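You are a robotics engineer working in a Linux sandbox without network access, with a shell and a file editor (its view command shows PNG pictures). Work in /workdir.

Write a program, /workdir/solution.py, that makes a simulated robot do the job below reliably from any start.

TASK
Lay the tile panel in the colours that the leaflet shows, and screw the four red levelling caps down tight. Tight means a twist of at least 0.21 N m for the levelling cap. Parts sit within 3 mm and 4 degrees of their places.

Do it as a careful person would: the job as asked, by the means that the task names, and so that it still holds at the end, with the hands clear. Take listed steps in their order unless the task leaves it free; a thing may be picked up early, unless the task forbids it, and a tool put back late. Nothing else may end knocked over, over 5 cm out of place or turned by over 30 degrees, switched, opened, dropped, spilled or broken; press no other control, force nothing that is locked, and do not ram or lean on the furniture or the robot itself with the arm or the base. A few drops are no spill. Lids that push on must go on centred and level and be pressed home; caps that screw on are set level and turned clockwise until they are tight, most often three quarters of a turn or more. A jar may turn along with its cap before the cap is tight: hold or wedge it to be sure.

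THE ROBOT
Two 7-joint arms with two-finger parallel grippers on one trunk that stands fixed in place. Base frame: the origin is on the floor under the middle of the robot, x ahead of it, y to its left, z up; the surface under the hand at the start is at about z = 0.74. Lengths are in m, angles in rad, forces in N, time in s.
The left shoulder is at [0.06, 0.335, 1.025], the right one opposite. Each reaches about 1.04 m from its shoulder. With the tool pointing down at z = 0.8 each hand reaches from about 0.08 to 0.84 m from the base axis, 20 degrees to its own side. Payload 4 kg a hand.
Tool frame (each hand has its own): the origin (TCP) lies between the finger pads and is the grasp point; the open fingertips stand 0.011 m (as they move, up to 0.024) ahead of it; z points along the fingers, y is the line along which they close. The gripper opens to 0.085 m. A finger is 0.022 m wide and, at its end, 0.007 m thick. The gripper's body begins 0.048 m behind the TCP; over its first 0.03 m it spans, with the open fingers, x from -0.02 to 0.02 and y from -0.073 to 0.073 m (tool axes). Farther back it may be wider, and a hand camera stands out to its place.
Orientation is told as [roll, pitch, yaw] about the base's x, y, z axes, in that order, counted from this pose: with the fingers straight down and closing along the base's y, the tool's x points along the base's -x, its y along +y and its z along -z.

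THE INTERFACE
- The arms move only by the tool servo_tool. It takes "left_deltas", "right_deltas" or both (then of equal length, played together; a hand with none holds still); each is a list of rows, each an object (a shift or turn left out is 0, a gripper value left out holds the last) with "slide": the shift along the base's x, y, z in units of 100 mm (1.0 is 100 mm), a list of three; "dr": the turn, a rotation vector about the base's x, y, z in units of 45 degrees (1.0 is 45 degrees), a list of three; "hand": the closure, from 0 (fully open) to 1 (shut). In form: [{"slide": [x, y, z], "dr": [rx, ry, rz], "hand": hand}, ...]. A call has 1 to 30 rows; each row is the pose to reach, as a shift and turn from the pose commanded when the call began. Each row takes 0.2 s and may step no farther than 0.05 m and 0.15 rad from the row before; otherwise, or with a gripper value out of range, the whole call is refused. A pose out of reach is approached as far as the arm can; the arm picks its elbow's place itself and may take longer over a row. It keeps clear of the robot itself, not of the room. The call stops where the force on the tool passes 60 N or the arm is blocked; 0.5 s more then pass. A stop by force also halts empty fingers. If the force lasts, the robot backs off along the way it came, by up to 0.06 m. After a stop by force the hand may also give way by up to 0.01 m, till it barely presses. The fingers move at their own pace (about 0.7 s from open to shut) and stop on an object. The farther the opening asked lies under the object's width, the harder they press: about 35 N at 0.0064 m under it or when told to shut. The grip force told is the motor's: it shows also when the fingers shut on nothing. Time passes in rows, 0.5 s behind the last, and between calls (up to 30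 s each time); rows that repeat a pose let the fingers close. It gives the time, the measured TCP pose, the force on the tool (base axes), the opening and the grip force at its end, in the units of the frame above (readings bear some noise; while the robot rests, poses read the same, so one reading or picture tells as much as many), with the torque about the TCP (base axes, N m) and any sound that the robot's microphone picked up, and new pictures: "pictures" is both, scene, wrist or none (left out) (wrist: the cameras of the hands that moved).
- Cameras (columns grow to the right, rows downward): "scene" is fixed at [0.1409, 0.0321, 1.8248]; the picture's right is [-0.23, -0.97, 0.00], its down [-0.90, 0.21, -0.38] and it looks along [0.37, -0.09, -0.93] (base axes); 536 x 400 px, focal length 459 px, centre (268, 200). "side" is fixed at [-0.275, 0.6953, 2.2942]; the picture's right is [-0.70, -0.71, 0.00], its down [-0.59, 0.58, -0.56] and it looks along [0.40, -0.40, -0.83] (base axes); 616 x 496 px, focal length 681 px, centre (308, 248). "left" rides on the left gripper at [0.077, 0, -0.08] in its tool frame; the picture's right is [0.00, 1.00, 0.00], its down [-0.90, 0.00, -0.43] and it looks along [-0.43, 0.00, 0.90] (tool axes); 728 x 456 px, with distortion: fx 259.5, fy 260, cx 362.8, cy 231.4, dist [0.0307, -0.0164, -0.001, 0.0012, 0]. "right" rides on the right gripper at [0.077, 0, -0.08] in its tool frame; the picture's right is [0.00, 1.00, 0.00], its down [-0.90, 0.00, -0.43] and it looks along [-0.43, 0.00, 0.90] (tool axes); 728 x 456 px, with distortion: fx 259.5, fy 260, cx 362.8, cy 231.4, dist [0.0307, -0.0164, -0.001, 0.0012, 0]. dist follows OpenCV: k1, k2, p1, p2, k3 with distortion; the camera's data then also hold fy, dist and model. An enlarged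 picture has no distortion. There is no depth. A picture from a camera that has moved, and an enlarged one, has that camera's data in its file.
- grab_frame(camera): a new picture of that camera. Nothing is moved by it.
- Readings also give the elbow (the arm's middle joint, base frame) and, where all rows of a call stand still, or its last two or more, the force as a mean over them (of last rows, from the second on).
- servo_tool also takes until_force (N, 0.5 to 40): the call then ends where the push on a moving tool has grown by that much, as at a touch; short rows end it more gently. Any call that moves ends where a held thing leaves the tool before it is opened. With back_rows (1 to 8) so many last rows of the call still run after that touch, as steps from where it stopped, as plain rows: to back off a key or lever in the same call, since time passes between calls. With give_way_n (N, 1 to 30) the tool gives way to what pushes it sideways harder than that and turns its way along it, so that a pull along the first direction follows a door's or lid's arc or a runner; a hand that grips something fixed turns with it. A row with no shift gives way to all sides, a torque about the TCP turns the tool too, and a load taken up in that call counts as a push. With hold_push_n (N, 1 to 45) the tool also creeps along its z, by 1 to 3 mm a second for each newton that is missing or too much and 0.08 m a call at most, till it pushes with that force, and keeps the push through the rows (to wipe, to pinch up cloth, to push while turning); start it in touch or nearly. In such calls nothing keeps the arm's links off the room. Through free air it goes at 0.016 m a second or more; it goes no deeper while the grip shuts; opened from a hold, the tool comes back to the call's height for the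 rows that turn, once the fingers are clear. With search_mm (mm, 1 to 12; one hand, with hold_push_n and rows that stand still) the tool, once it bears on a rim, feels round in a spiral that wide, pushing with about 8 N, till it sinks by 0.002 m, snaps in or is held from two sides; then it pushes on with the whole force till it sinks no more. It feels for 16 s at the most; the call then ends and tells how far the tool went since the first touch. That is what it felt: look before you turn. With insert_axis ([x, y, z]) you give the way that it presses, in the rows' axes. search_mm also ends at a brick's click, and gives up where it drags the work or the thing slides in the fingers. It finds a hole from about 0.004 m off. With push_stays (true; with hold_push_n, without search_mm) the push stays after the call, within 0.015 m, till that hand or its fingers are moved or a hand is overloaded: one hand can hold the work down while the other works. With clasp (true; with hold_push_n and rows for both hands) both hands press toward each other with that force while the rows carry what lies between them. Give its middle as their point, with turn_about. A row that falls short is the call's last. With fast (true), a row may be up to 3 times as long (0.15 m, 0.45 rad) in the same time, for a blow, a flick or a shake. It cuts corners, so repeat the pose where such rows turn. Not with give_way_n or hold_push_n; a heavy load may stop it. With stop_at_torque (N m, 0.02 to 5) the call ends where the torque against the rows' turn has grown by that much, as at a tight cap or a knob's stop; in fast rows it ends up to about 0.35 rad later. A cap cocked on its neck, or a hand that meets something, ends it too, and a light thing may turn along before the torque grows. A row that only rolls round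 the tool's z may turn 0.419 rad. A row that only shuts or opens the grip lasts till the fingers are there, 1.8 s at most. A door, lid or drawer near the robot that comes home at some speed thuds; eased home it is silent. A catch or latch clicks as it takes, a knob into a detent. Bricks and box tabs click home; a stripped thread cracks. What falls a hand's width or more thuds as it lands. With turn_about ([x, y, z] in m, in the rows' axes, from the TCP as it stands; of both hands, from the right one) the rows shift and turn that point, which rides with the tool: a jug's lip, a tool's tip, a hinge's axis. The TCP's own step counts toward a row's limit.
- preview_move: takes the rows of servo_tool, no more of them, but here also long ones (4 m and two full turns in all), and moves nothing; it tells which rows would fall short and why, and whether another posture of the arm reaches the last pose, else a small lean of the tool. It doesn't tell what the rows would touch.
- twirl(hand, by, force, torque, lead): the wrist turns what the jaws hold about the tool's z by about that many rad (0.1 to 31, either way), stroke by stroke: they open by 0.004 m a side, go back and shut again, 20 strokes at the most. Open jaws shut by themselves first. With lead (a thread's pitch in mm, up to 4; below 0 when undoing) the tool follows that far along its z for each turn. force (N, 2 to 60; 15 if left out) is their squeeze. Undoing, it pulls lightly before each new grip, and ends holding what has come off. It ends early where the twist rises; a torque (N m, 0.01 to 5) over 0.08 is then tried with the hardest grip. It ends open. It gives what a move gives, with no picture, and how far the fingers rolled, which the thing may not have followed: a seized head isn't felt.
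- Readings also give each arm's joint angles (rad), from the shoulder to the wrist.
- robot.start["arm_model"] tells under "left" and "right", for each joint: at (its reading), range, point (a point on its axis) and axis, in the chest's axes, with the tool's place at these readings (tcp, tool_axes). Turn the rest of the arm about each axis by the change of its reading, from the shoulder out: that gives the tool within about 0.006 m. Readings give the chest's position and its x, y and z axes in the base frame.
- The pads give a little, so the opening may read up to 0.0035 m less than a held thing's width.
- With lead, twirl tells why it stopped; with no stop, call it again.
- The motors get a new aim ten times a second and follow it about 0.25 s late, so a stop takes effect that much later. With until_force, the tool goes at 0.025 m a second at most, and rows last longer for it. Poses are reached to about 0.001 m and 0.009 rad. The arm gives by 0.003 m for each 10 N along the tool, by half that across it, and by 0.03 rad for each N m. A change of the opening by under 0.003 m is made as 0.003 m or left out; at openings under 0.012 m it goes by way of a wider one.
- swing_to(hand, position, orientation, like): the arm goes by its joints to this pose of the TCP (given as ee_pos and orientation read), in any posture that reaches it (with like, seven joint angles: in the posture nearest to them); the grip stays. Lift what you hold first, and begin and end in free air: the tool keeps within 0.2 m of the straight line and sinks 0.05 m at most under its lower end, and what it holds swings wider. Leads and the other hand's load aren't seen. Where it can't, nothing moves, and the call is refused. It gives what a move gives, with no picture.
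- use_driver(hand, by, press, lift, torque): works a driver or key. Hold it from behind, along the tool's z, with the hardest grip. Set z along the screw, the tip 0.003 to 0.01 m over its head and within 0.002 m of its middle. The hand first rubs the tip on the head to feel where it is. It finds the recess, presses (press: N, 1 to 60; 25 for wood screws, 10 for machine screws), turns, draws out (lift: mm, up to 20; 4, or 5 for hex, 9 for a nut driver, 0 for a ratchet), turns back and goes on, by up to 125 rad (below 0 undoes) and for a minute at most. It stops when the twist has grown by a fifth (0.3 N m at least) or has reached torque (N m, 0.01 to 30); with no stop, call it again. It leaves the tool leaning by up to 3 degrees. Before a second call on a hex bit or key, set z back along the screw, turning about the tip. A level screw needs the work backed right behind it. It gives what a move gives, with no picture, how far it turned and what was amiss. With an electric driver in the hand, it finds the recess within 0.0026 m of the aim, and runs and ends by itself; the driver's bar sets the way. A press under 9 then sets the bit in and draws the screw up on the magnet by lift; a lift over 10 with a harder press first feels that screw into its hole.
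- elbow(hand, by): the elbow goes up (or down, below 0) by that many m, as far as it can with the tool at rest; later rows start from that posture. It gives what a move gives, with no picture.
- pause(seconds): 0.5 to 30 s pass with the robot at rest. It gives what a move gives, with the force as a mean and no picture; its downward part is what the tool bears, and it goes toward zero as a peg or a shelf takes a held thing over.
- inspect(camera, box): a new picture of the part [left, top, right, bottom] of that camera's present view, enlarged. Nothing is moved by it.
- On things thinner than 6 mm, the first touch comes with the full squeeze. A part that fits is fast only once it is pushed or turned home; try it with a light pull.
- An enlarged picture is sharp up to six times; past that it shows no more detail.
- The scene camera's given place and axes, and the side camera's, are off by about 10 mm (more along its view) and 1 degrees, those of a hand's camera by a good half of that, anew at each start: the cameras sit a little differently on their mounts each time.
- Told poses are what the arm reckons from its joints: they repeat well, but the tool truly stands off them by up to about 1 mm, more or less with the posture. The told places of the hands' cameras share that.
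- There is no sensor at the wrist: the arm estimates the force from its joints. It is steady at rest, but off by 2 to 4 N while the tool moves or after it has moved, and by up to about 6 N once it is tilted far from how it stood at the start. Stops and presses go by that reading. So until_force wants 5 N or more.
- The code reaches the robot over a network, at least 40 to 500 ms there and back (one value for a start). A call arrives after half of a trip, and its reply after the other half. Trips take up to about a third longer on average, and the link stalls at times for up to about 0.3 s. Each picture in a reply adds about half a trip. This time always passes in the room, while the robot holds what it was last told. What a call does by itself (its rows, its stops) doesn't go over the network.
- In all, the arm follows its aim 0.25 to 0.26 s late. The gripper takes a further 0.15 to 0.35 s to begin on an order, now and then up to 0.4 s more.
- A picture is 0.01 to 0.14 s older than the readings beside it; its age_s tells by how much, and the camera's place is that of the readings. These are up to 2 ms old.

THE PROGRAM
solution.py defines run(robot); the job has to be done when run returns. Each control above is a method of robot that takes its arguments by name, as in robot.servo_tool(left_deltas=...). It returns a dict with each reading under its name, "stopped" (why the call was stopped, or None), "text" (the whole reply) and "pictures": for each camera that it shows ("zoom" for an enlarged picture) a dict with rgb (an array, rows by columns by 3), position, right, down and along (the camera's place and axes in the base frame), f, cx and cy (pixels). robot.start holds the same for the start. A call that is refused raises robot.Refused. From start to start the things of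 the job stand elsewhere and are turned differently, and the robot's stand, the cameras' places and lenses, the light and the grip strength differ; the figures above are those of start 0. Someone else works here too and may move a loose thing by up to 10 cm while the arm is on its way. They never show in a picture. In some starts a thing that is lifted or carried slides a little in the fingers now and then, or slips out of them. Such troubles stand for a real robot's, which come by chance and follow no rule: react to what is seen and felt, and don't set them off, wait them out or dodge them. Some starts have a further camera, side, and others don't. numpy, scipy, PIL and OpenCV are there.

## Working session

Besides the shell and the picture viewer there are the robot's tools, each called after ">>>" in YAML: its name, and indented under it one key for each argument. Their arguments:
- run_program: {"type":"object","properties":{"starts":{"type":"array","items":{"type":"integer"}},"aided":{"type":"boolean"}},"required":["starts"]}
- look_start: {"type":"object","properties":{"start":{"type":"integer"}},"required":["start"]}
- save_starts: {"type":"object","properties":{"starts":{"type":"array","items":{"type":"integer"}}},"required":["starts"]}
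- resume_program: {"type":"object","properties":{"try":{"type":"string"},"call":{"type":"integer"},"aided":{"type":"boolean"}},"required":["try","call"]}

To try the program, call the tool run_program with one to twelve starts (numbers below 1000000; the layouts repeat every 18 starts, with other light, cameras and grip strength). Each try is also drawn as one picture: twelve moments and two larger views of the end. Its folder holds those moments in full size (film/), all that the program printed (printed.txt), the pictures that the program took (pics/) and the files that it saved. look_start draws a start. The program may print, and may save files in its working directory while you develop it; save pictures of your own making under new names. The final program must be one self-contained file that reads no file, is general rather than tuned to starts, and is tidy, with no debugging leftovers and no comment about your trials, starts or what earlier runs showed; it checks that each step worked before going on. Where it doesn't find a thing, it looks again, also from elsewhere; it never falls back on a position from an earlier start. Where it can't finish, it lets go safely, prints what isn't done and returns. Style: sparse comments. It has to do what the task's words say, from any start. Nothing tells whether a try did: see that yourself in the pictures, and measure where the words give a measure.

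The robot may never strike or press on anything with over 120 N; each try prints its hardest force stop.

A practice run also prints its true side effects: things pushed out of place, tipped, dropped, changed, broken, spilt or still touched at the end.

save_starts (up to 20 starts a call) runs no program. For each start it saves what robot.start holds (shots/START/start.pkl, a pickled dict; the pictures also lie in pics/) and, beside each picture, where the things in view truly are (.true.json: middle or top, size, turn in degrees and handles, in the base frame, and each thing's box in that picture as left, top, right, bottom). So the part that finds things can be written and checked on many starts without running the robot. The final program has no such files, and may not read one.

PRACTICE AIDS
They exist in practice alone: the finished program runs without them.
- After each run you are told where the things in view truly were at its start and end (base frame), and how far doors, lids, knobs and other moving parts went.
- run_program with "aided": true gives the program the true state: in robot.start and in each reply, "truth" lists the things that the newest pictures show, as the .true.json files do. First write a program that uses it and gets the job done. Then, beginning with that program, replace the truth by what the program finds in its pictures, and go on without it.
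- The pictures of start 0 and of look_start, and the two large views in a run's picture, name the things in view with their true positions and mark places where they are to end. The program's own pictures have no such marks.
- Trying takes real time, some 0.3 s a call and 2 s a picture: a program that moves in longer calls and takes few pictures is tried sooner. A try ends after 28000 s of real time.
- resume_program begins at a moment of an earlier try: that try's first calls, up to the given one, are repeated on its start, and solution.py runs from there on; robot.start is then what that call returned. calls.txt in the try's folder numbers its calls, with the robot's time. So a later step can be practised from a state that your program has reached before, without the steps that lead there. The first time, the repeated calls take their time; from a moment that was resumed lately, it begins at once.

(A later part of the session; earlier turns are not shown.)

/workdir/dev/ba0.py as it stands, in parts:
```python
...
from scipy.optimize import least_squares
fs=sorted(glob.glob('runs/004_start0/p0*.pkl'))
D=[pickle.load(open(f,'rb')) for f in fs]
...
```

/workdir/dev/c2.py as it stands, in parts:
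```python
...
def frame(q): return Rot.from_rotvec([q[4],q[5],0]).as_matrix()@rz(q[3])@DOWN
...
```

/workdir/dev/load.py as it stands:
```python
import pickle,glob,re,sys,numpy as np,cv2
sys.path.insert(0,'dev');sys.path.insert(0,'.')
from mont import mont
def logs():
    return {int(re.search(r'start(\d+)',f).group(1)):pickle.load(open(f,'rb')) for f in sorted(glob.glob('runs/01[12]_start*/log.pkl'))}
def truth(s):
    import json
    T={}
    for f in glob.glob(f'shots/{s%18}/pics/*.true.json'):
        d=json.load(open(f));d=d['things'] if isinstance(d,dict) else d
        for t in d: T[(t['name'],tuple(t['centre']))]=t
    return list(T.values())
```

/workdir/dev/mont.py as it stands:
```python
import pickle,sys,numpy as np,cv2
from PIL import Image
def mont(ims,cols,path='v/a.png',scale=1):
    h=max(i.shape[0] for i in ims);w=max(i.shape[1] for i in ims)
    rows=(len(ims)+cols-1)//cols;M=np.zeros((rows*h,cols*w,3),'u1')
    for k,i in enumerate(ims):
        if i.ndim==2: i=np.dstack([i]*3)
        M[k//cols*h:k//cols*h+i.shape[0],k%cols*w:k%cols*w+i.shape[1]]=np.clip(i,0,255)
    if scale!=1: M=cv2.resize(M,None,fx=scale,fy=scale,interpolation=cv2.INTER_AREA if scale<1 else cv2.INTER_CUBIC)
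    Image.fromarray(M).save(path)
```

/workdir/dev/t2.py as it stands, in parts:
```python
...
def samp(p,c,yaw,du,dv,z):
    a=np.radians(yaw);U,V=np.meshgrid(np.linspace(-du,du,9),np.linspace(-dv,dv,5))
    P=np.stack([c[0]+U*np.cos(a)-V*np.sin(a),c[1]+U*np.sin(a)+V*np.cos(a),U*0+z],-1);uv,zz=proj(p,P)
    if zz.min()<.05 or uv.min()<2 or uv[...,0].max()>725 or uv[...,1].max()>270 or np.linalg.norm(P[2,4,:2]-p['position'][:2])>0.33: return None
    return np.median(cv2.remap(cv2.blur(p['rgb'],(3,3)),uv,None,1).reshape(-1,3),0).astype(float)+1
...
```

View /workdir/v/a.png

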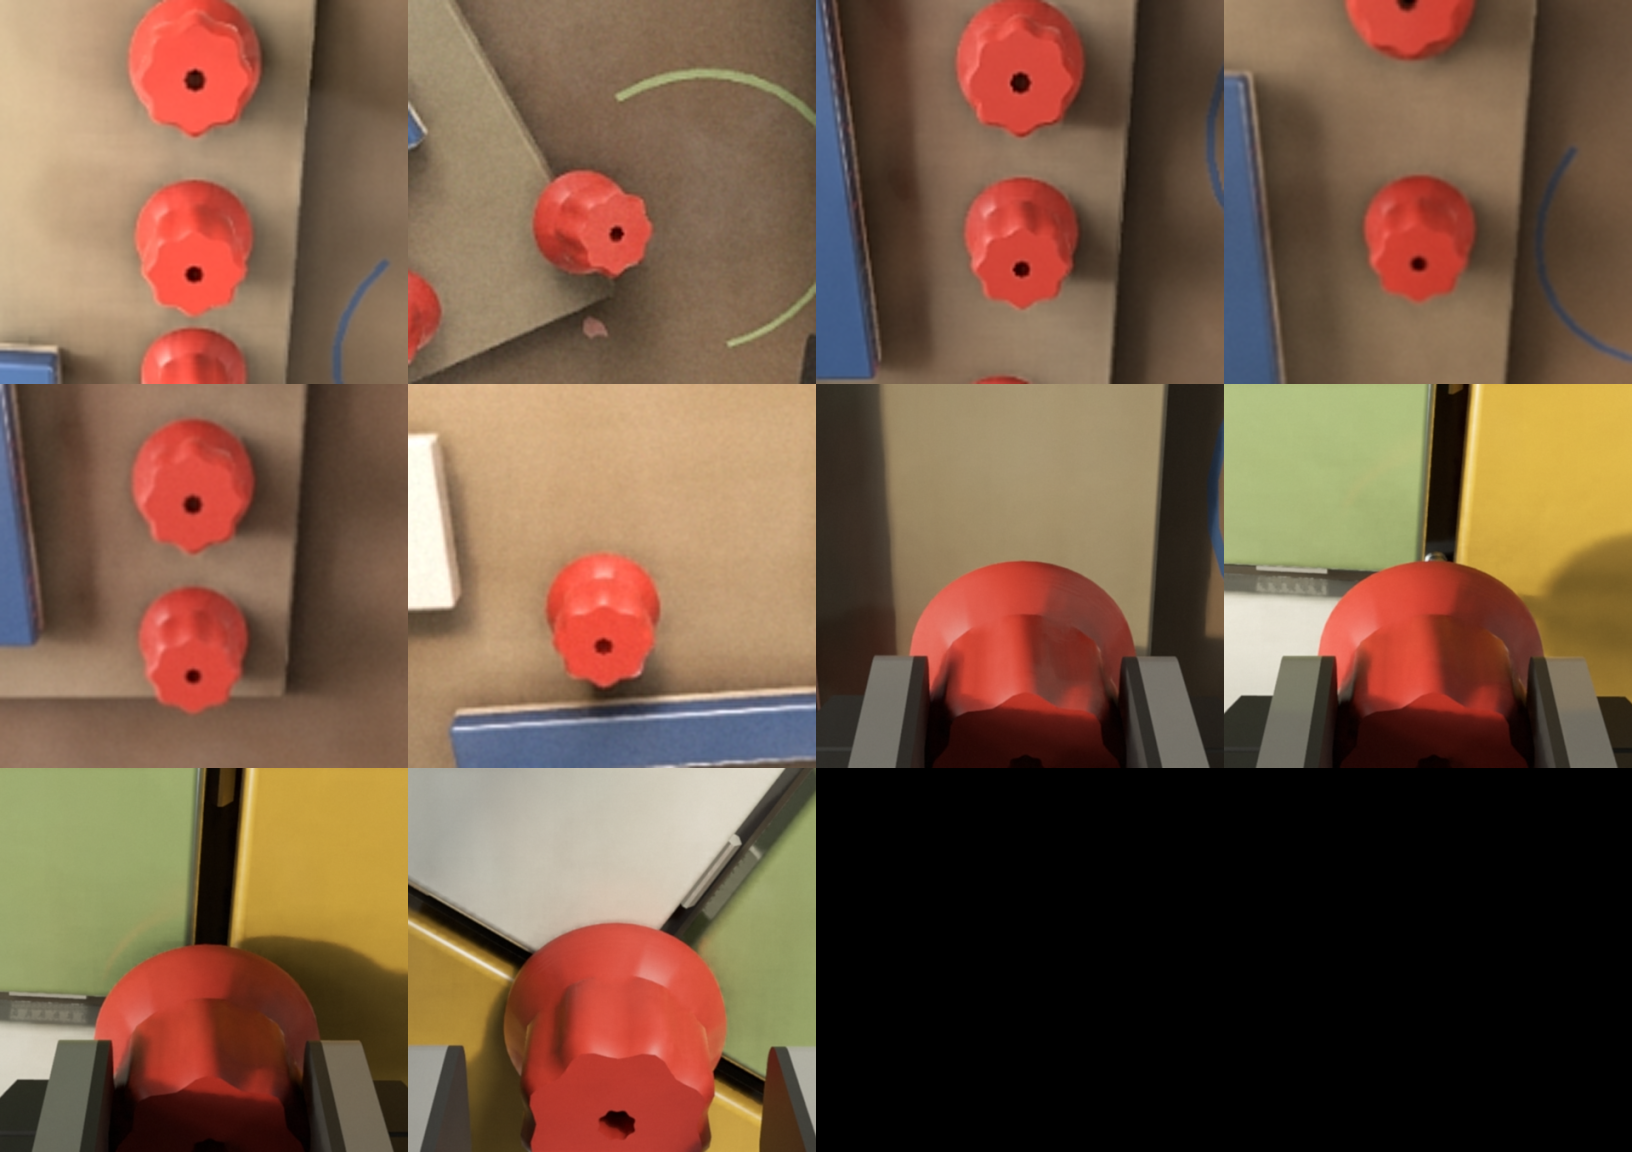

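```bash
cd /workdir; cat > src/a_model.py <<'EOF'
"""Lay the tile panel that the leaflet shows and screw its four levelling caps down tight."""
import itertools
from collections import Counter, namedtuple

import cv2
import numpy as np
from scipy.optimize import least_squares
from scipy.spatial.transform import Rotation

# Poses are 4 x 4 matrices. A part's origin is the middle of its top, x along its length.
# The board's origin is the middle of the plate's top, x along the batten, y away from it.
TABLE_Z = 0.74
SUPPLY_TOP = 0.009
PLATE_TOP = 0.021
PLATE_HALF = np.array([0.162, 0.108])
BATTEN_Y, BATTEN_WIDTH, BATTEN_TOP = -0.099, 0.018, 0.005
STUD_TOP = 0.026
STUDS = [(0.0, -0.0325), (-0.0725, 0.0175), (0.0725, 0.0175), (0.0, 0.0675)]
SIZES = {'long': (0.14, 0.045, 0.012), 'half': (0.0675, 0.045, 0.012),
         'border': (0.14, 0.02, 0.012), 'cap': (0.033, 0.033, 0.025)}
SEATS = [('long', -0.0725, -0.0575), ('long', 0.0725, -0.0575),
         ('half', -0.10875, -0.0075), ('long', 0.0, -0.0075), ('half', 0.10875, -0.0075),
         ('long', -0.0725, 0.0425), ('long', 0.0725, 0.0425),
         ('border', -0.0725, 0.08), ('border', 0.0725, 0.08)]
SPACERS = [(s * x, y, False) for s in (-1, 1) for x in (0.04, 0.092, 0.128)
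           for y in (-0.0825, -0.0325, 0.0175, 0.0675, 0.0925)]
SPACERS += [(s * 0.145, y, True) for s in (-1, 1) for y in (-0.0575, -0.0075, 0.0425, 0.08)]
SPACERS += [(0.0, -0.0575, True), (0.0, 0.0425, True), (-0.0725, -0.0075, True), (0.0725, -0.0075, True)]
TILE_COLOURS = ('green', 'white', 'yellow', 'blue')

# Mixes of red, green and blue that are higher on a thing than on what lies around it.
KEYS = {'green': (-1.0, 1.5, -0.4), 'white': (0.0, 0.1, 0.7), 'yellow': (0.6, 0.3, -0.9),
        'blue': (-0.8, 0.0, 0.8), 'red': (0.7, -0.7, 0.0), 'hole': (-0.8, 0.0, 0.0),
        'spacer': (0.25, 0.3, 0.25), 'plate': (-1.2, 0.0, 1.0), 'batten': (1.2, 0.0, -1.0)}

Solid = namedtuple('Solid', 'points key')


class Stuck(Exception):
    """The job cannot go on."""


def transform(rotation, position):
    pose = np.eye(4)
    pose[:3, :3], pose[:3, 3] = rotation, position
    return pose


def at(x=0.0, y=0.0, z=0.0, yaw=0.0):
    return transform(Rotation.from_euler('z', yaw).as_matrix(), (x, y, z))


def nudge(step):
    return transform(Rotation.from_rotvec(step[3:]).as_matrix(), step[:3])


def apply(pose, points):
    return np.asarray(points) @ pose[:3, :3].T + pose[:3, 3]


def wrap(angle, period=2 * np.pi):
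    return (angle + period / 2) % period - period / 2


def yaw_of(pose):
    return np.arctan2(pose[1, 0] - pose[0, 1], pose[0, 0] + pose[1, 1])


def tilt_of(pose):
    return np.arccos(np.clip(pose[2, 2], -1, 1))


def levelled(pose):
    return at(*pose[:3, 3], yaw_of(pose))


def apart(a, b):
    return np.linalg.norm(a[:2, 3] - b[:2, 3])


def box(xs, ys, zs):
    return np.array(list(itertools.product(xs, ys, zs)))


def drum(radius, heights, sides=24):
    turn = np.arange(sides) * 2 * np.pi / sides
    return np.array([(radius * np.cos(a), radius * np.sin(a), z) for a in turn for z in heights])


def moved(solids, pose):
    return [Solid(apply(pose, s.points), s.key) for s in solids]


class Part:
    def __init__(self, colour, shape, pose):
        self.colour, self.shape, self.pose = colour, shape, pose
        self.size = np.array(SIZES[shape])

    def __str__(self):
        return 'levelling cap' if self.shape == 'cap' else f'{self.colour} {self.shape} tile'

    def like(self, other):
        return (self.colour, self.shape) == (other.colour, other.shape)

    def placed(self, pose):
        return Part(self.colour, self.shape, pose)

    def solids(self):
        if self.shape == 'cap':
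            return [Solid(drum(0.0165, (-0.025, -0.023)), 'red'), Solid(drum(0.0127, (-0.017, 0)), 'red'),
                    Solid(drum(0.0022, (0,), 8), 'hole')]
        x, y = np.outer(self.size[:2] / 2, (-1, 1))
        bevel = np.array([0.0006, -0.0006])
        return [Solid(np.vstack([box(x, y, (-0.01, -0.0006)), box(x + bevel, y + bevel, (0,))]), self.colour)]

    def clearance(self, points):
        """How far the points lie from the part's footprint."""
        local = apply(np.linalg.inv(levelled(self.pose)), points)[..., :2]
        if self.shape == 'cap':
            return np.linalg.norm(local, axis=-1) - self.size[0] / 2
        return np.linalg.norm(np.maximum(abs(local) - self.size[:2] / 2, 0), axis=-1)


def board_solids(laid):
    """The board and the parts on it. A solid without a key only hides what is behind it."""
    x, y = np.outer(PLATE_HALF, (-1, 1))
    solids = [Solid(box(x, (BATTEN_Y, y[1]), (-0.001, 0)), 'plate'),
              Solid(box(x, (y[0], y[0] + BATTEN_WIDTH), (0, BATTEN_TOP)), 'batten')]
    for u, v, across in SPACERS:
        ends = (-0.006, 0.006) if across else (-0.007, 0.007)
        ridge = np.vstack([box(ends, (-0.002, 0.002), (0, 0.003)), box(ends, (-0.0003, 0.0003), (0.006,))])
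        bare = all(part.clearance([u, v, 0]) > 0.004 for part in laid)
        solids.append(Solid(apply(at(u, v, 0, across * np.pi / 2), ridge), 'spacer' if bare else None))
    for part in laid:
        if part.shape != 'cap':
            solids += moved(part.solids(), part.pose)
    solids += [Solid(drum(0.0025, (0, STUD_TOP), 6) + (u, v, 0), None) for u, v in STUDS]
    solids += [Solid(apply(part.pose, drum(0.018, (-0.025, 0.002), 12)), None) for part in laid if part.shape == 'cap']
    return solids


def fingertip(width):
    """How far the fingertips stand ahead of the tool point at this opening."""
    return np.interp(width, (0, 0.02, 0.03, 0.045, 0.065, 0.085), (0.0237, 0.024, 0.0235, 0.0218, 0.0177, 0.011))


def gripper_solids(width):
    """The gripper in the hand's frame: at the tool point, z up the wrist, x away from the camera."""
    tip = -fingertip(width)
    shapes = [box((-0.024, 0.024), (-0.05, 0.05), (0.046, 0.07))]
    for side in (-1, 1):
        shapes.append(box((-0.012, 0.012), side * (width / 2 + np.array([-0.001, 0.009])), (tip - 0.001, tip + 0.04)))
        shapes.append(np.vstack([box((-0.016, 0.016), side * (width / 2 + np.array([0.003, 0.02])), (tip + 0.03,)),
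                                 box((-0.02, 0.02), side * np.array([width / 4, 0.052 + width / 4]), (0.04, 0.06))]))
    return [Solid(points, None) for points in shapes]


EOF
cat > src/b_vision.py <<'EOF'
def ramp(value, width):
    return np.clip(value / width + 0.5, 0, 1)


def colour_maps(rgb):
    """How much each pixel of a white-balanced picture looks like each material, 0 to 1."""
    log = np.log(rgb + 2)
    warm, cool = log[..., 0] - log[..., 1], log[..., 2] - log[..., 1]
    bright = rgb.mean(-1)
    lit = ramp(bright - 35, 20)
    wood = ramp(warm - 0.05, 0.04) * ramp(0.33 - warm, 0.1) * ramp(-0.04 - cool, 0.04) * ramp(cool + 0.33, 0.08) * lit
    level = np.median(bright[wood > 0.5]) if (wood > 0.5).sum() > 100 else 110
    grey = ramp(cool - warm + 0.11, 0.06) * ramp(0.2 + warm - cool, 0.1) * ramp(cool + 0.09, 0.05)
    pale = ramp(bright - min(1.35 * level, 190), 20)
    return {'green': ramp(0.02 - warm, 0.05) * ramp(-0.08 - cool, 0.05) * lit,
            'yellow': ramp(-0.31 - cool, 0.08) * ramp(warm - 0.02, 0.04) * ramp(0.36 - warm, 0.1) * ramp(bright - level, 20),
            'blue': ramp(cool - warm - 0.22, 0.14) * lit,
            'red': ramp(warm - 0.42, 0.2) * ramp(cool + 0.45, 0.1) * ramp(rgb[..., 0] - 50, 30),
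            'white': grey * pale, 'plate': grey * (1 - pale) * lit, 'wood': wood}


class View:
    """A hand camera's picture, undistorted and white-balanced, with the hand's pose at that moment."""

    def __init__(self, picture, arm):
        self.arm, self.hand, self.width = arm, arm.measured(), arm.width()
        self.told = transform(np.array([picture[k] for k in ('right', 'down', 'along')]).T, picture['position'])
        self.focal = np.array([picture['f'], picture.get('fy', picture['f'])])
        self.centre = np.array([picture['cx'], picture['cy']])
        self.raw = picture['rgb'].astype(np.float32)
        self.shape = self.raw.shape[:2]
        if picture.get('dist') is not None:
            lens = np.array([[self.focal[0], 0, self.centre[0]], [0, self.focal[1], self.centre[1]], [0, 0, 1]])
            maps = cv2.initUndistortRectifyMap(lens, np.array(picture['dist']), None, lens, self.shape[::-1], cv2.CV_32FC1)
            self.raw = cv2.remap(self.raw, *maps, cv2.INTER_CUBIC, borderMode=cv2.BORDER_REPLICATE).clip(0, 255)

    @property
    def rgb(self):
        return self.raw / self.arm.cast

    @property
    def camera(self):
        return self.told @ self.arm.mount

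    def pixels(self, points):
        return points[..., :2] / np.maximum(points[..., 2:], 1e-3) * self.focal + self.centre

    def contour(self, points):
        """The corners of a convex solid's silhouette, in order. All points are in the camera's frame."""
        near = 0.015
        front, back = points[points[:, 2] > near], points[points[:, 2] <= near]
        if len(front) < 2:
            return front[:0]
        cuts = [a + (b - a) * (a[2] - near) / (a[2] - b[2]) for a in front for b in back]
        points = np.vstack([front] + cuts)
        return points[cv2.convexHull(self.pixels(points).astype(np.float32), returnPoints=False).ravel()]

    def paint(self, solids):
        """A map of which solid shows at each pixel, later ones on top, and each solid's contour."""
        labels = np.full(self.shape, -1, np.int32)
        solids = moved(solids + moved(gripper_solids(self.width), self.hand), np.linalg.inv(self.camera))
        contours = [self.contour(s.points) for s in solids]
        for index, contour in enumerate(contours):
            if len(contour) > 2:
                cv2.fillConvexPoly(labels, np.round(self.pixels(contour) * 4).astype(np.int32), index, shift=2)
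        return labels, contours

    def overhead(self, frame, half, step, hiding=()):
        """The picture laid onto the frame's xy plane (columns along x), and a map of what was in sight."""
        xs, ys = (np.arange(-round(h / step), round(h / step) + 1) * step for h in half)
        grid = np.stack(np.broadcast_arrays(xs, ys[:, None], 0.0), -1)
        points = apply(np.linalg.inv(self.camera) @ frame, grid)
        where = self.pixels(points).astype(np.float32)
        free = (self.paint(list(hiding))[0] < 0).astype(np.uint8)
        seen = (cv2.remap(free, where, None, cv2.INTER_NEAREST) > 0) & (points[..., 2] > 0.02)
        camera = apply(np.linalg.inv(frame), self.camera[:3, 3])
        seen &= np.linalg.norm(grid - camera, axis=-1) < 2.1 * abs(camera[2])
        return cv2.remap(cv2.GaussianBlur(self.rgb, (0, 0), 0.6), where, None, cv2.INTER_LINEAR) * seen[..., None], seen

    def edges(self, solids, pose, spread, hiding):
        """Match the solids' silhouettes with edges in the picture.

        Returns points on the solids, the planes through the camera in which their edges were seen,
        weights, and how many points should have been in sight.
        """
        labels, contours = self.paint(moved(solids, pose) + list(hiding))
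        rows = []
        for index, (solid, contour) in enumerate(zip(solids, contours)):
            if solid.key is None or len(contour) < 3:
                continue
            for a, b in zip(contour, np.roll(contour, -1, 0)):
                run = np.diff(self.pixels(np.array([a, b])), axis=0)[0]
                if np.hypot(*run) > 2:
                    count = int(np.clip(np.linalg.norm(b - a) / 0.003, 1, 80))
                    rows += [(*(a + (b - a) * (k + 0.5) / count), *run / np.hypot(*run), index, count) for k in range(count)]
        rows = np.array(rows).reshape(-1, 7)
        where = self.pixels(rows[:, :3])
        inside = np.all((where > 8) & (where < np.array(self.shape[::-1]) - 9), axis=1)
        rows, where = rows[inside], where[inside]
        outward, owner = rows[:, [4, 3]] * (1, -1), rows[:, 5].astype(int)
        keys = np.array([s.key or '' for s in solids] + [''] * (len(contours) - len(solids) + 1))
        clear = np.ones(len(rows), bool)
        for offset in (-1.5, 2, 4):
            other = labels[tuple(np.round(where + offset * outward).astype(int).T[::-1])]
            clear &= (other <= owner) & ((offset < 0) | (keys[other] != 'red') | (keys[owner] != 'red'))
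        rows, where, outward, owner = rows[clear], where[clear], outward[clear], owner[clear]
        if not len(rows):
            return np.zeros((0, 3)), np.zeros((0, 3)), np.zeros(0), 0

        window = np.maximum(spread * self.focal[0] / rows[:, 2], 0.8)
        offsets = np.arange(-2 * int(2.5 * window.max() + 4), 2 * int(2.5 * window.max() + 4) + 1) / 2
        line = where[:, None] + outward[:, None] * offsets[:, None]
        rgb = self.rgb
        profile = sum(cv2.remap(rgb, (line + k * rows[:, None, 3:5]).astype(np.float32), None, cv2.INTER_LINEAR,
                                borderMode=cv2.BORDER_REPLICATE) for k in (-0.8, 0, 0.8)) / 3
        signal = np.einsum('ijk,ik->ij', profile, np.array([KEYS[k] for k in keys[owner]]))
        fall = -2 * np.gradient(cv2.GaussianBlur(signal, (9, 1), 1.3), axis=1)
        peaks = (fall > np.roll(fall, 1, 1)) & (fall >= np.roll(fall, -1, 1))
        best = np.argmax((fall * peaks * np.exp(-0.5 * (offsets / window[:, None]) ** 2))[:, 1:-1], axis=1) + 1
        before, peak, after = (fall[np.arange(len(best)), best + k] for k in (-1, 0, 1))
        shift = offsets[best] + 0.25 * (before - after) / np.minimum(before - 2 * peak + after, -1e-6)
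        found = (peak > 3) & (abs(shift) < 2.5 * window)

        rays = np.c_[(where + outward * shift[:, None] - self.centre) / self.focal, np.ones(len(rows))]
        planes = np.cross(rays, np.c_[rows[:, 3:5], np.zeros(len(rows))])
        planes /= np.linalg.norm(planes, axis=1)[:, None]
        weights = np.minimum(peak / 10, 1) / np.sqrt(rows[:, 6]) * np.minimum(0.15 / rows[:, 2], 1) ** 2
        points = apply(np.linalg.inv(pose) @ self.camera, rows[:, :3])
        return points[found], planes[found], weights[found], len(rows)

    def fit(self, solids, guess, slack, spread=0.002, hiding=()):
        """Refine a pose, given its slack (x, y, z, roll, pitch, yaw). Returns it with the share of edges that agree."""
        step, stiffness = np.zeros(6), np.diag((0.0005 / np.array(slack)) ** 2)
        into_camera = np.linalg.inv(self.camera) @ guess
        for spread in np.geomspace(spread, 0.0005, 5):
            points, planes, weights, expected = self.edges(solids, guess @ nudge(step), spread, hiding)
            if len(points) < 8:
                return guess, 0.0
            for _ in range(4):
                pose = into_camera @ nudge(step)
                miss = np.sum(apply(pose, points) * planes, axis=1)
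                normals = planes @ pose[:3, :3]
                slope = np.c_[normals, np.cross(points, normals)]
                weighted = slope.T * weights / (1 + (miss / spread) ** 2)
                change = np.linalg.solve(weighted @ slope + stiffness, -weighted @ miss - stiffness @ step)
                pose = nudge(step) @ nudge(change)
                step = np.r_[pose[:3, 3], Rotation.from_matrix(pose[:3, :3]).as_rotvec()]
        placed = apply(into_camera @ nudge(step), points)
        agree = abs(np.sum(placed * planes, axis=1)) < np.maximum(0.0008, placed[:, 2] / self.focal[0])
        return guess @ nudge(step), agree.sum() / expected


def best_match(picture, pattern, yaws):
    """Where and at which yaw a pattern correlates best: score, offset from the middle in pixels, yaw."""
    size = int(np.hypot(*pattern.shape[:2])) | 1
    middle = (np.array(pattern.shape[1::-1]) - 1) / 2
    best = (-np.inf, None, None)
    for yaw in yaws:
        turn = cv2.getRotationMatrix2D(tuple(middle), -np.degrees(yaw), 1)
        turn[:, 2] += size // 2 - middle
        scores = cv2.matchTemplate(picture, cv2.warpAffine(pattern, turn, (size, size)), cv2.TM_CCORR)
        _, score, _, corner = cv2.minMaxLoc(scores)
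        if score > best[0]:
            best = (score, corner - (np.array(scores.shape[::-1]) - 1) / 2, yaw)
    return best


def board_pattern(laid, step):
    """The board from above in three layers: plate, spacers, laid tiles."""
    half = PLATE_HALF + 0.015
    xs, ys = (np.arange(-round(h / step), round(h / step) + 1) * step for h in half)
    grid = np.stack(np.broadcast_arrays(xs, ys[:, None], 0.0), -1)
    plate = (abs(xs) < PLATE_HALF[0]) & ((ys > BATTEN_Y + BATTEN_WIDTH / 2) & (ys < PLATE_HALF[1]))[:, None]
    tiles = sum((part.clearance(grid) <= 0 for part in laid), np.zeros(plate.shape)) > 0
    spacers = np.zeros(plate.shape)
    for u, v, across in SPACERS:
        reach = (0.0025, 0.006) if across else (0.007, 0.0025)
        spacers += np.exp(-((grid[..., 0] - u) / reach[0]) ** 2 - ((grid[..., 1] - v) / reach[1]) ** 2)
    layers = [np.where(plate & ~tiles, 1.0, -1.0), 40 * spacers * ~tiles, 2.0 * tiles]
    return (np.dstack(layers) / plate.size).astype(np.float32)


def find_board(view, around, radius, laid, hiding=()):
    """The board's rough pose within the radius around a pose at the plate's height."""
    pose = at(*around[:3, 3])
    for step, reach, yaws in ((0.003, radius, np.arange(0, 360, 3)), (0.0012, 0.01, np.arange(-3, 3.1, 0.5))):
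        half = np.linalg.norm(PLATE_HALF + 0.02) + reach
        rgb, seen = view.overhead(pose @ at(z=0.003), (half, half), step, hiding)
        maps = colour_maps(rgb)
        grey = rgb.min(-1)
        ground = cv2.morphologyEx(grey, cv2.MORPH_OPEN, np.ones((int(0.012 / step) | 1,) * 2, np.uint8))
        specks = np.clip((grey - ground) / (ground + 20) * 2, 0, 1) * (ground > 25)
        tiles = np.clip(sum(maps[colour] for colour in TILE_COLOURS), 0, 1)
        layers = np.dstack([2 * maps['plate'] - 1, specks, 2 * tiles - 1]) * seen[..., None]
        _, offset, yaw = best_match(layers.astype(np.float32), board_pattern(laid, step), np.radians(yaws))
        pose = pose @ at(*offset * step, 0, yaw)
    return pose


def calibrate(views, poses):
    """The camera's true place on the hand and the board's pose, from several views of the board."""
    solids = board_solids([])
    matches = [view.edges(solids, pose, 0.0005, ()) for view, pose in zip(views, poses)]
    start = levelled(poses[0])

    def unpack(x):
        return nudge(x[:6]), start @ at(*x[6:])

    def misses(x):
        mount, board = unpack(x)
        found = [np.sum(apply(np.linalg.inv(view.told @ mount) @ board, points) * planes, axis=1) * np.sqrt(weights)
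                 for view, (points, planes, weights, _) in zip(views, matches)]
        return np.concatenate(found)

    return unpack(least_squares(misses, np.zeros(10), loss='soft_l1', f_scale=0.0002, x_scale=0.01).x)


EOF
cat > dev/lib.py <<'EOF'
import sys;sys.path.insert(0,'dev')
from load import *
exec(''.join(open(f).read() for f in sorted(glob.glob('src/[a-c]_*.py'))))
class FA:
    def __init__(s,name): s.name=name;s.mount=np.eye(4);s.cast=np.float32([1.04,1.0,0.93]);s.read=None
    def measured(s): return transform(Rotation.from_euler('xyz',s.read[s.name+'_orientation']).as_matrix(),s.read[s.name+'_ee_pos'])
    def width(s): return s.read[s.name+'_gripper_width']
def mk(l,a):
    a.read=l['read'];return View(l['pic'],a)
def draw(v,solids,im=None,col=(0,255,255),z=1):
    im=cv2.resize(v.raw,None,fx=z,fy=z,interpolation=cv2.INTER_CUBIC).clip(0,255).astype('u1') if im is None else im
    for c in v.paint(solids)[1]:
        if len(c)>2: cv2.polylines(im,[np.round(((v.pixels(c)+.5)*z-.5)*16).clip(-1e6,1e6).astype('i4')],True,col,1,cv2.LINE_AA,4)
    return im
def tpose(t,z=None): return at(t['centre'][0],t['centre'][1],t['foot_top_z'][1] if z is None else z,np.radians(t['yaw']))
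def diff(a,b):
    d=np.linalg.inv(a)@b;return np.r_[d[:3,3]*1000,Rotation.from_matrix(d[:3,:3]).as_rotvec()*1000].round(1)
np.set_printoptions(suppress=True,linewidth=170)
EOF
cat > dev/t3.py <<'EOF'
from lib import *
import time
CAL={}
for s,L in logs().items():
  tb=tpose([t for t in truth(s) if 'backer' in t['name']][0],0.761)
  for h in('left','right'):
    if h=='right' and s in(112,117,125): continue
    a=FA(h);t0=time.time()
    v=mk([l for l in L if l['hand']==h and l['tag']=='mid'][0],a)
    b=find_board(v,at(0.58,0.03,0.761),0.2,[]);t1=time.time()-t0
    b1,q=v.fit(board_solids([]),b,(.01,.01,.01,.02,.02,.03),0.003)
    rgb,seen=v.overhead(b1,(0.1,0.06),0.002);c=np.median(rgb[seen],0)*a.cast;a.cast=(c/c.mean()).astype('f4')
    V=[v];P=[b1];Q=[q]
    for l in L:
        if l['hand']==h and l['tag']=='cal':
            v=mk(l,a);b=find_board(v,P[0],0.03,[]);b,q=v.fit(board_solids([]),b,(.01,.01,.01,.02,.02,.03),0.003);V.append(v);P.append(b);Q.append(q)
    a.mount,B=calibrate(V,P);CAL[s,h]=(a.mount,a.cast,B)
    R=[diff(B,v.fit(board_solids([]),B,(.002,.002,.0007,.003,.003,.01),0.0015)[0]) for v in V]
    print(s,h[0],np.round(Q,2),'B',diff(tb,B)[[0,1,2,5]],'mount',diff(np.eye(4),a.mount),'spread',abs(np.array(R)).max(0),round(t1,1),round(time.time()-t0,1))
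pickle.dump(CAL,open('dev/cal.pkl','wb'))
EOF
python3 dev/t3.py
```

```text
108 l [0.81 0.91 0.84 0.76 0.89] B [ 0.1 -2.1 -0.2  1.7] mount [-1.5 -1.4 -0.   8.3  3.  11.9] spread [0.4 0.2 0.6 1.  1.8 1. ] 1.1 5.3
108 r [0.86 0.85 0.91 0.78 0.69] B [ 0.9 -0.8 -0.7  5.2] mount [-5.7  0.8  1.1 11.1  0.2  9.9] spread [0.3 0.3 0.4 1.2 2.4 0.7] 1.3 5.7
109 l [0.69 0.78 0.9  0.7  0.93] B [-0.9 -0.4  0.8 -2. ] mount [ -2.5  -2.8   6.9 -11.8  -2.9  -0.7] spread [0.3 0.1 0.6 1.4 1.4 0.6] 1.1 5.5
109 r [0.88 0.87 0.9  0.88 0.76] B [-0.6 -0.1  0.5 -6.7] mount [ 0.2  2.9 -2.3 -4.6 -2.3  4.6] spread [0.2 0.2 0.3 2.8 3.1 0.8] 1.3 5.4
110 l [0.72 0.9  0.87 0.64 0.83] B [-1.1 -0.2  0.5 -4. ] mount [ 5.5  1.7 -2.8 -1.8 -4.2 -2.1] spread [0.3 0.2 0.6 1.6 1.1 0.9] 1.1 4.7
110 r [0.83 0.9  0.99 0.78 0.82] B [-0.1 -1.3  0.4 -4. ] mount [-2.1  4.8  0.9 -2.   7.3 -6.6] spread [0.3 0.1 0.5 1.  1.7 0.8] 1.1 5.1
111 l [0.71 0.89 0.88 0.77 0.93] B [-0.4 -2.   0.2 -4.7] mount [ 1.6  2.3 -0.2  0.3 -5.6 -8.7] spread [0.2 0.3 0.4 1.2 0.7 1.2] 1.1 4.8
111 r [0.95 0.79 0.98 0.86 0.85] B [ 0.4 -0.9 -0.  -6.7] mount [ 2.7 -4.   5.9  8.4 -1.5  2.5] spread [0.2 0.1 0.4 1.8 1.2 1.1] 1.0 4.7
112 l [0.7  0.88 0.75 0.62 0.91] B [ 1.5 -1.5  0.1  6.5] mount [-2.6  5.3 -5.7  2.7 -7.2  1.4] spread [0.3 0.1 0.4 2.3 1.8 0.7] 1.1 5.1
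113 l [0.7  0.75 0.79 0.71 0.94] B [ 0.8 -1.5  0.4 -2.9] mount [-0.5  8.2 -6.9 -0.9 -7.4 -6.6] spread [0.1 0.1 0.2 1.6 1.5 0.9] 1.0 4.7
113 r [0.97 0.73 0.89 0.94 0.64] B [ 0.9 -0.5  0.1 -0.7] mount [ 0.1 -0.1  6.7 10.   6.9 -4.2] spread [0.2 0.1 0.2 2.7 1.2 0.9] 1.1 4.9
114 l [0.84 0.87 0.8  0.56 0.9 ] B [-2.  -0.4  0.3 -7.2] mount [  2.3  -0.9 -11.5 -19.3   1.6  -0.6] spread [0.1 0.2 0.3 2.3 1.1 1. ] 1.1 4.6
114 r [0.92 0.68 0.83 0.79 0.87] B [-1.5 -2.1  0.2 -3.9] mount [  1.4   4.3 -14.6  -2.2   6.7  -4.1] spread [0.2 0.3 0.4 0.9 1.2 0.8] 0.9 4.4
115 l [0.78 0.86 0.83 0.69 0.86] B [ 0.5 -1.1  0.2 -6.6] mount [ 1.   0.3 -0.6 -7.1 -0.3 -5.1] spread [0.4 0.3 0.8 0.9 2.2 0.9] 1.0 4.8
115 r [0.87 0.92 0.89 0.85 0.87] B [-0.7 -0.7 -0.8 -4. ] mount [  0.2  -2.2   3.7  -0.8 -10.4   9.2] spread [0.3 0.5 0.4 0.8 1.5 1.1] 0.9 4.1
116 l [0.61 0.77 0.62 0.54 0.87] B [-0.8  0.1 -0.2 -7.4] mount [-6.5  1.2 -5.9  7.7 11.9  6.3] spread [0.1 0.2 0.2 1.4 2.3 2.2] 1.0 4.4
116 r [0.84 0.7  0.96 0.78 0.54] B [-0.5 -0.6 -0.  -0.5] mount [-1.5 -0.1  1.8 -2.3 -1.6  2.4] spread [0.2 0.2 0.4 1.4 0.9 1.4] 1.0 4.4
117 l [0.94 0.94 0.87 0.91 0.9 ] B [-0.8 -0.8  0.1  6.4] mount [  4.8  -1.6   6.6  -3.8  -5.1 -11. ] spread [0.1 0.2 0.2 1.2 2.6 0.6] 1.0 4.6
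118 l [0.69 0.74 0.77 0.57 0.83] B [-0.6 -2.5  0.6 -0.2] mount [ 7.  -3.2 -3.8 10.6  1.7 -4.1] spread [0.2 0.2 0.4 1.7 1.8 0.8] 1.0 4.6
118 r [0.78 0.8  0.89 0.87 0.61] B [ 0.3 -0.7  0.4 -3.1] mount [-1.7  0.9  4.4 -6.3 -0.4 -4.8] spread [0.1 0.2 0.2 1.2 1.9 1.4] 1.0 4.7
119 l [0.94 0.91 0.78 0.87 0.76] B [ 0.9 -0.8  0.1  5.6] mount [  0.2   3.3  11.1   5.8 -11.5   8.3] spread [0.3 0.1 0.4 1.2 1.9 0.8] 1.1 4.9
119 r [0.81 0.92 0.84 0.78 0.86] B [0.2 0.3 0.2 4.9] mount [ 1.9  1.7 -3.1  0.7 -0.8 -6.5] spread [0.7 0.4 0.5 2.8 1.2 0.6] 1.0 4.6
120 l [0.84 0.88 0.81 0.88 0.97] B [ 2.7 -0.4  0.3 -0.7] mount [ 2.8  1.3 17.1 -1.3  1.2  8.4] spread [0.1 0.2 0.4 1.4 1.8 1.3] 1.0 4.6
120 r [0.85 0.91 0.91 0.75 0.78] B [-0.2 -0.1  0.4  3.6] mount [ 0.4 -6.7 -8.3 -2.6  8.7 -2.4] spread [0.2 0.3 0.4 1.9 1.3 1.2] 1.0 4.5
121 l [0.93 0.95 0.92 0.95 0.89] B [ 0.2 -0.1  1.2  8.7] mount [  2.9   5.3 -16.2   3.1  -1.4  -4.4] spread [0.2 0.2 0.3 1.4 4.  0.8] 0.9 4.5
121 r [0.99 0.9  0.88 0.96 0.85] B [-0.7 -1.  -0.1  5.6] mount [ 6.7  5.4  1.4 -3.6  2.4  6.2] spread [0.2 0.3 0.4 0.7 1.8 0.9] 1.0 4.3
123 l [0.88 0.86 0.79 0.64 0.85] B [-1.2  0.3  0.1  0.2] mount [-1.6  4.5 -6.   5.7 -0.2  1.7] spread [0.3 0.3 0.4 1.2 2.2 2.3] 0.9 4.5
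123 r [0.86 0.84 0.85 0.7  0.76] B [-1.4 -0.1  0.5  7.3] mount [-0.4  2.6  3.4  2.5  9.6 -3.8] spread [0.2 0.4 0.4 0.5 1.2 1.4] 1.0 4.4
125 l [0.88 0.92 0.81 0.66 0.94] B [ 0.1 -0.5  0.4  1.3] mount [-9.6 -2.5  3.5  2.1 -5.2 -4.7] spread [0.  0.1 0.2 1.1 1.6 0.8] 0.9 4.5
```

```bash
cd /workdir; cat > dev/t4.py <<'EOF'
from lib import *
CAL=pickle.load(open('dev/cal.pkl','rb'));LL=logs()
ims=[]
def show(v,solids,pose,hiding=()):
    im=draw(v,[]);
    pts,pl,w,n=v.edges(solids,pose,0.0005,hiding);c=apply(np.linalg.inv(v.camera)@pose,pts);m=np.sum(c*pl,1)
    for p,e in zip(v.pixels(c),m): im[int(round(p[1])),int(round(p[0]))]=(0,255,0) if abs(e)<0.0008 else (255,0,0)
    return im
for s,h,k in((116,'left',2),(114,'right',0)):
    a=FA(h);a.mount,a.cast,B=CAL[s,h];v=mk([l for l in LL[s] if l['hand']==h and l['tag']=='cal'][k],a)
    b,q=v.fit(board_solids([]),B,(.002,.002,.0007,.003,.003,.01),0.0015);ims.append(show(v,board_solids([]),b));print(q)
D=[pickle.load(open(f,'rb')) for f in sorted(glob.glob('runs/007_start0/p0*.pkl'))]
M={'right':nudge(np.array([-2.59,1.18,-1.57,0.11,11.94,-6.24])/1000),'left':nudge(np.array([-2.47,0.91,-6.88,-1.04,5.0,11.98])/1000)}
for i in (12,16):
    d=D[i];a=FA(d['cam']);a.mount=M[a.name];v=mk(d,a);ims.append(draw(v,[]))
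mont(ims,2)
EOF
python3 dev/t4.py
```

```text
0.5450236966824644
0.6309523809523809
```

View /workdir/v/a.png

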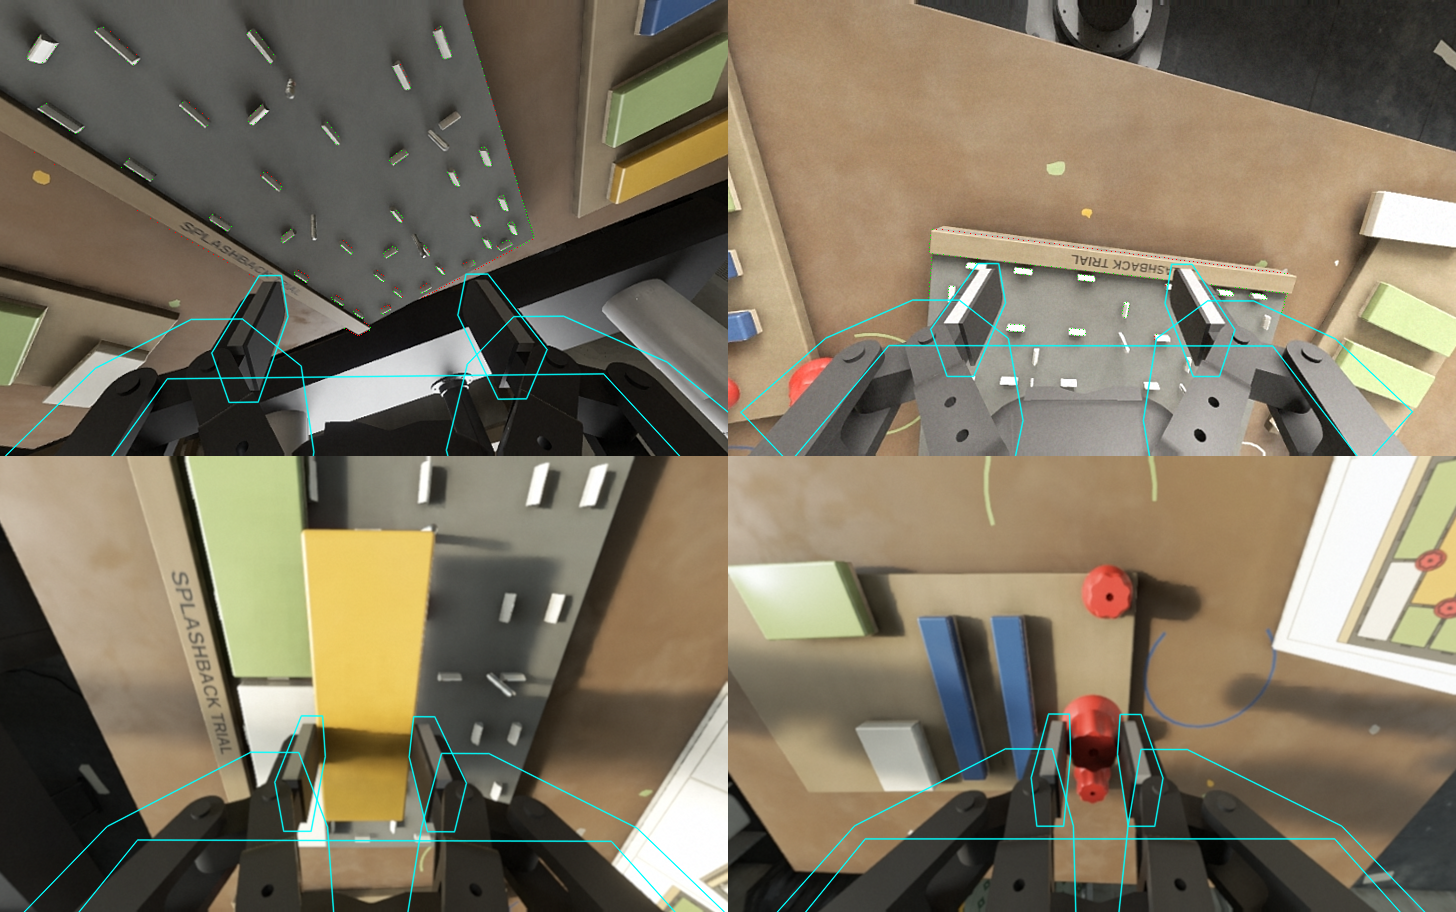

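```bash
cd /workdir; python3 - <<'EOF'
s=open('src/a_model.py').read()
s=s.replace("""    shapes = [box((-0.024, 0.024), (-0.05, 0.05), (0.046, 0.07))]""","""    shapes = [box((-0.017, 0.02), (-0.05, 0.05), (0.047, 0.07))]""")
s=s.replace("""        shapes.append(np.vstack([box((-0.016, 0.016), side * (width / 2 + np.array([0.003, 0.02])), (tip + 0.03,)),
                                 box((-0.02, 0.02), side * np.array([width / 4, 0.052 + width / 4]), (0.04, 0.06))]))""",
"""        shapes.append(np.vstack([box((-0.015, 0.015), side * (width / 2 + np.array([0.004, 0.018])), (tip + 0.032,)),
                                 box((-0.016, 0.02), side * (width / 4 + np.array([0.005, 0.048])), (0.038, 0.06))]))""")
s=s.replace("""              Solid(box(x, (y[0], y[0] + BATTEN_WIDTH), (0, BATTEN_TOP)), 'batten')]""",
"""              Solid(box(x, (BATTEN_Y, BATTEN_Y + BATTEN_WIDTH / 2), (0, BATTEN_TOP)), 'batten'),
              Solid(box(1.03 * x, (y[0], BATTEN_Y + 0.001), (0, BATTEN_TOP)), None)]""")
open('src/a_model.py','w').write(s)
EOF
cat > dev/t5.py <<'EOF'
from lib import *
from collections import defaultdict
CAL=pickle.load(open('dev/cal.pkl','rb'));LL=logs();S=defaultdict(list);ims=[]
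for (s,h),(m,c,B) in CAL.items():
    a=FA(h);a.mount,a.cast=m,c
    for l in LL[s]:
        if l['hand']!=h or l['tag']!='cal': continue
        v=mk(l,a);so=board_solids([]);sp=[x if x.key=='spacer' else Solid(x.points,None) for x in so]
        b,q=v.fit(sp,B,(.002,.002,.0007,.003,.003,.01),0.0015)
        pts,pl,w,n=v.edges(so,b,0.0015,());ic=np.linalg.inv(v.camera)@b;m=np.sum(apply(ic,pts)*pl,1);N=pl@ic[:3,:3];cam=np.linalg.inv(ic)[:3,3]
        def add(name,sel,ax,sg):
            if sel.sum()>8: S[name].append((np.median(-m[sel]/N[sel,ax])*sg*1000,np.median((cam[ax]-pts[sel,ax])*sg/cam[2])))
        add('far',abs(pts[:,1]-0.108)<1e-4,1,1);add('u+',abs(pts[:,0]-0.162)<1e-4,0,1);add('u-',abs(pts[:,0]+0.162)<1e-4,0,-1);add('bat',abs(pts[:,1]+0.09)<1e-4,1,1)
for k,x in S.items():
    x=np.array(x)
    print(k,[(lo,int(((x[:,1]>lo)&(x[:,1]<=hi)).sum()),np.percentile(x[(x[:,1]>lo)&(x[:,1]<=hi),0],[10,50,90]).round(2).tolist()) for lo,hi in((-3,-.8),(-.8,-.3),(-.3,0),(0,.3),(.3,2)) if ((x[:,1]>lo)&(x[:,1]<=hi)).sum()>1])
D=[pickle.load(open(f,'rb')) for f in sorted(glob.glob('runs/004_start0/p0*.pkl'))]
a=FA('right');a.mount,a.cast,B=CAL[120,'right'];v=mk([l for l in LL[120] if l['hand']=='right' and l['tag']=='cal'][0],a)
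mont([D[22]['pic']['rgb'],draw(v,[])],2)
EOF
python3 dev/t5.py
```

```text
far [(-3, 38, [-0.64, 0.02, 0.61]), (-0.8, 38, [-0.37, 0.16, 0.82]), (-0.3, 14, [0.2, 0.42, 0.79]), (0, 5, [0.8, 1.04, 2.09])]
u+ [(-3, 56, [-1.68, -0.78, -0.25]), (-0.8, 34, [-0.81, -0.58, -0.05]), (-0.3, 2, [-0.38, -0.35, -0.32])]
u- [(-3, 53, [-1.68, -0.75, 0.07]), (-0.8, 23, [-0.98, -0.66, -0.51]), (-0.3, 6, [-0.52, -0.21, -0.02]), (0, 2, [-0.01, 0.43, 0.87])]
bat [(-0.8, 8, [-0.01, 0.24, 0.34]), (-0.3, 14, [0.28, 0.48, 0.71]), (0, 22, [-0.26, 0.1, 0.43]), (0.3, 70, [-3.18, -0.98, 0.09])]
```

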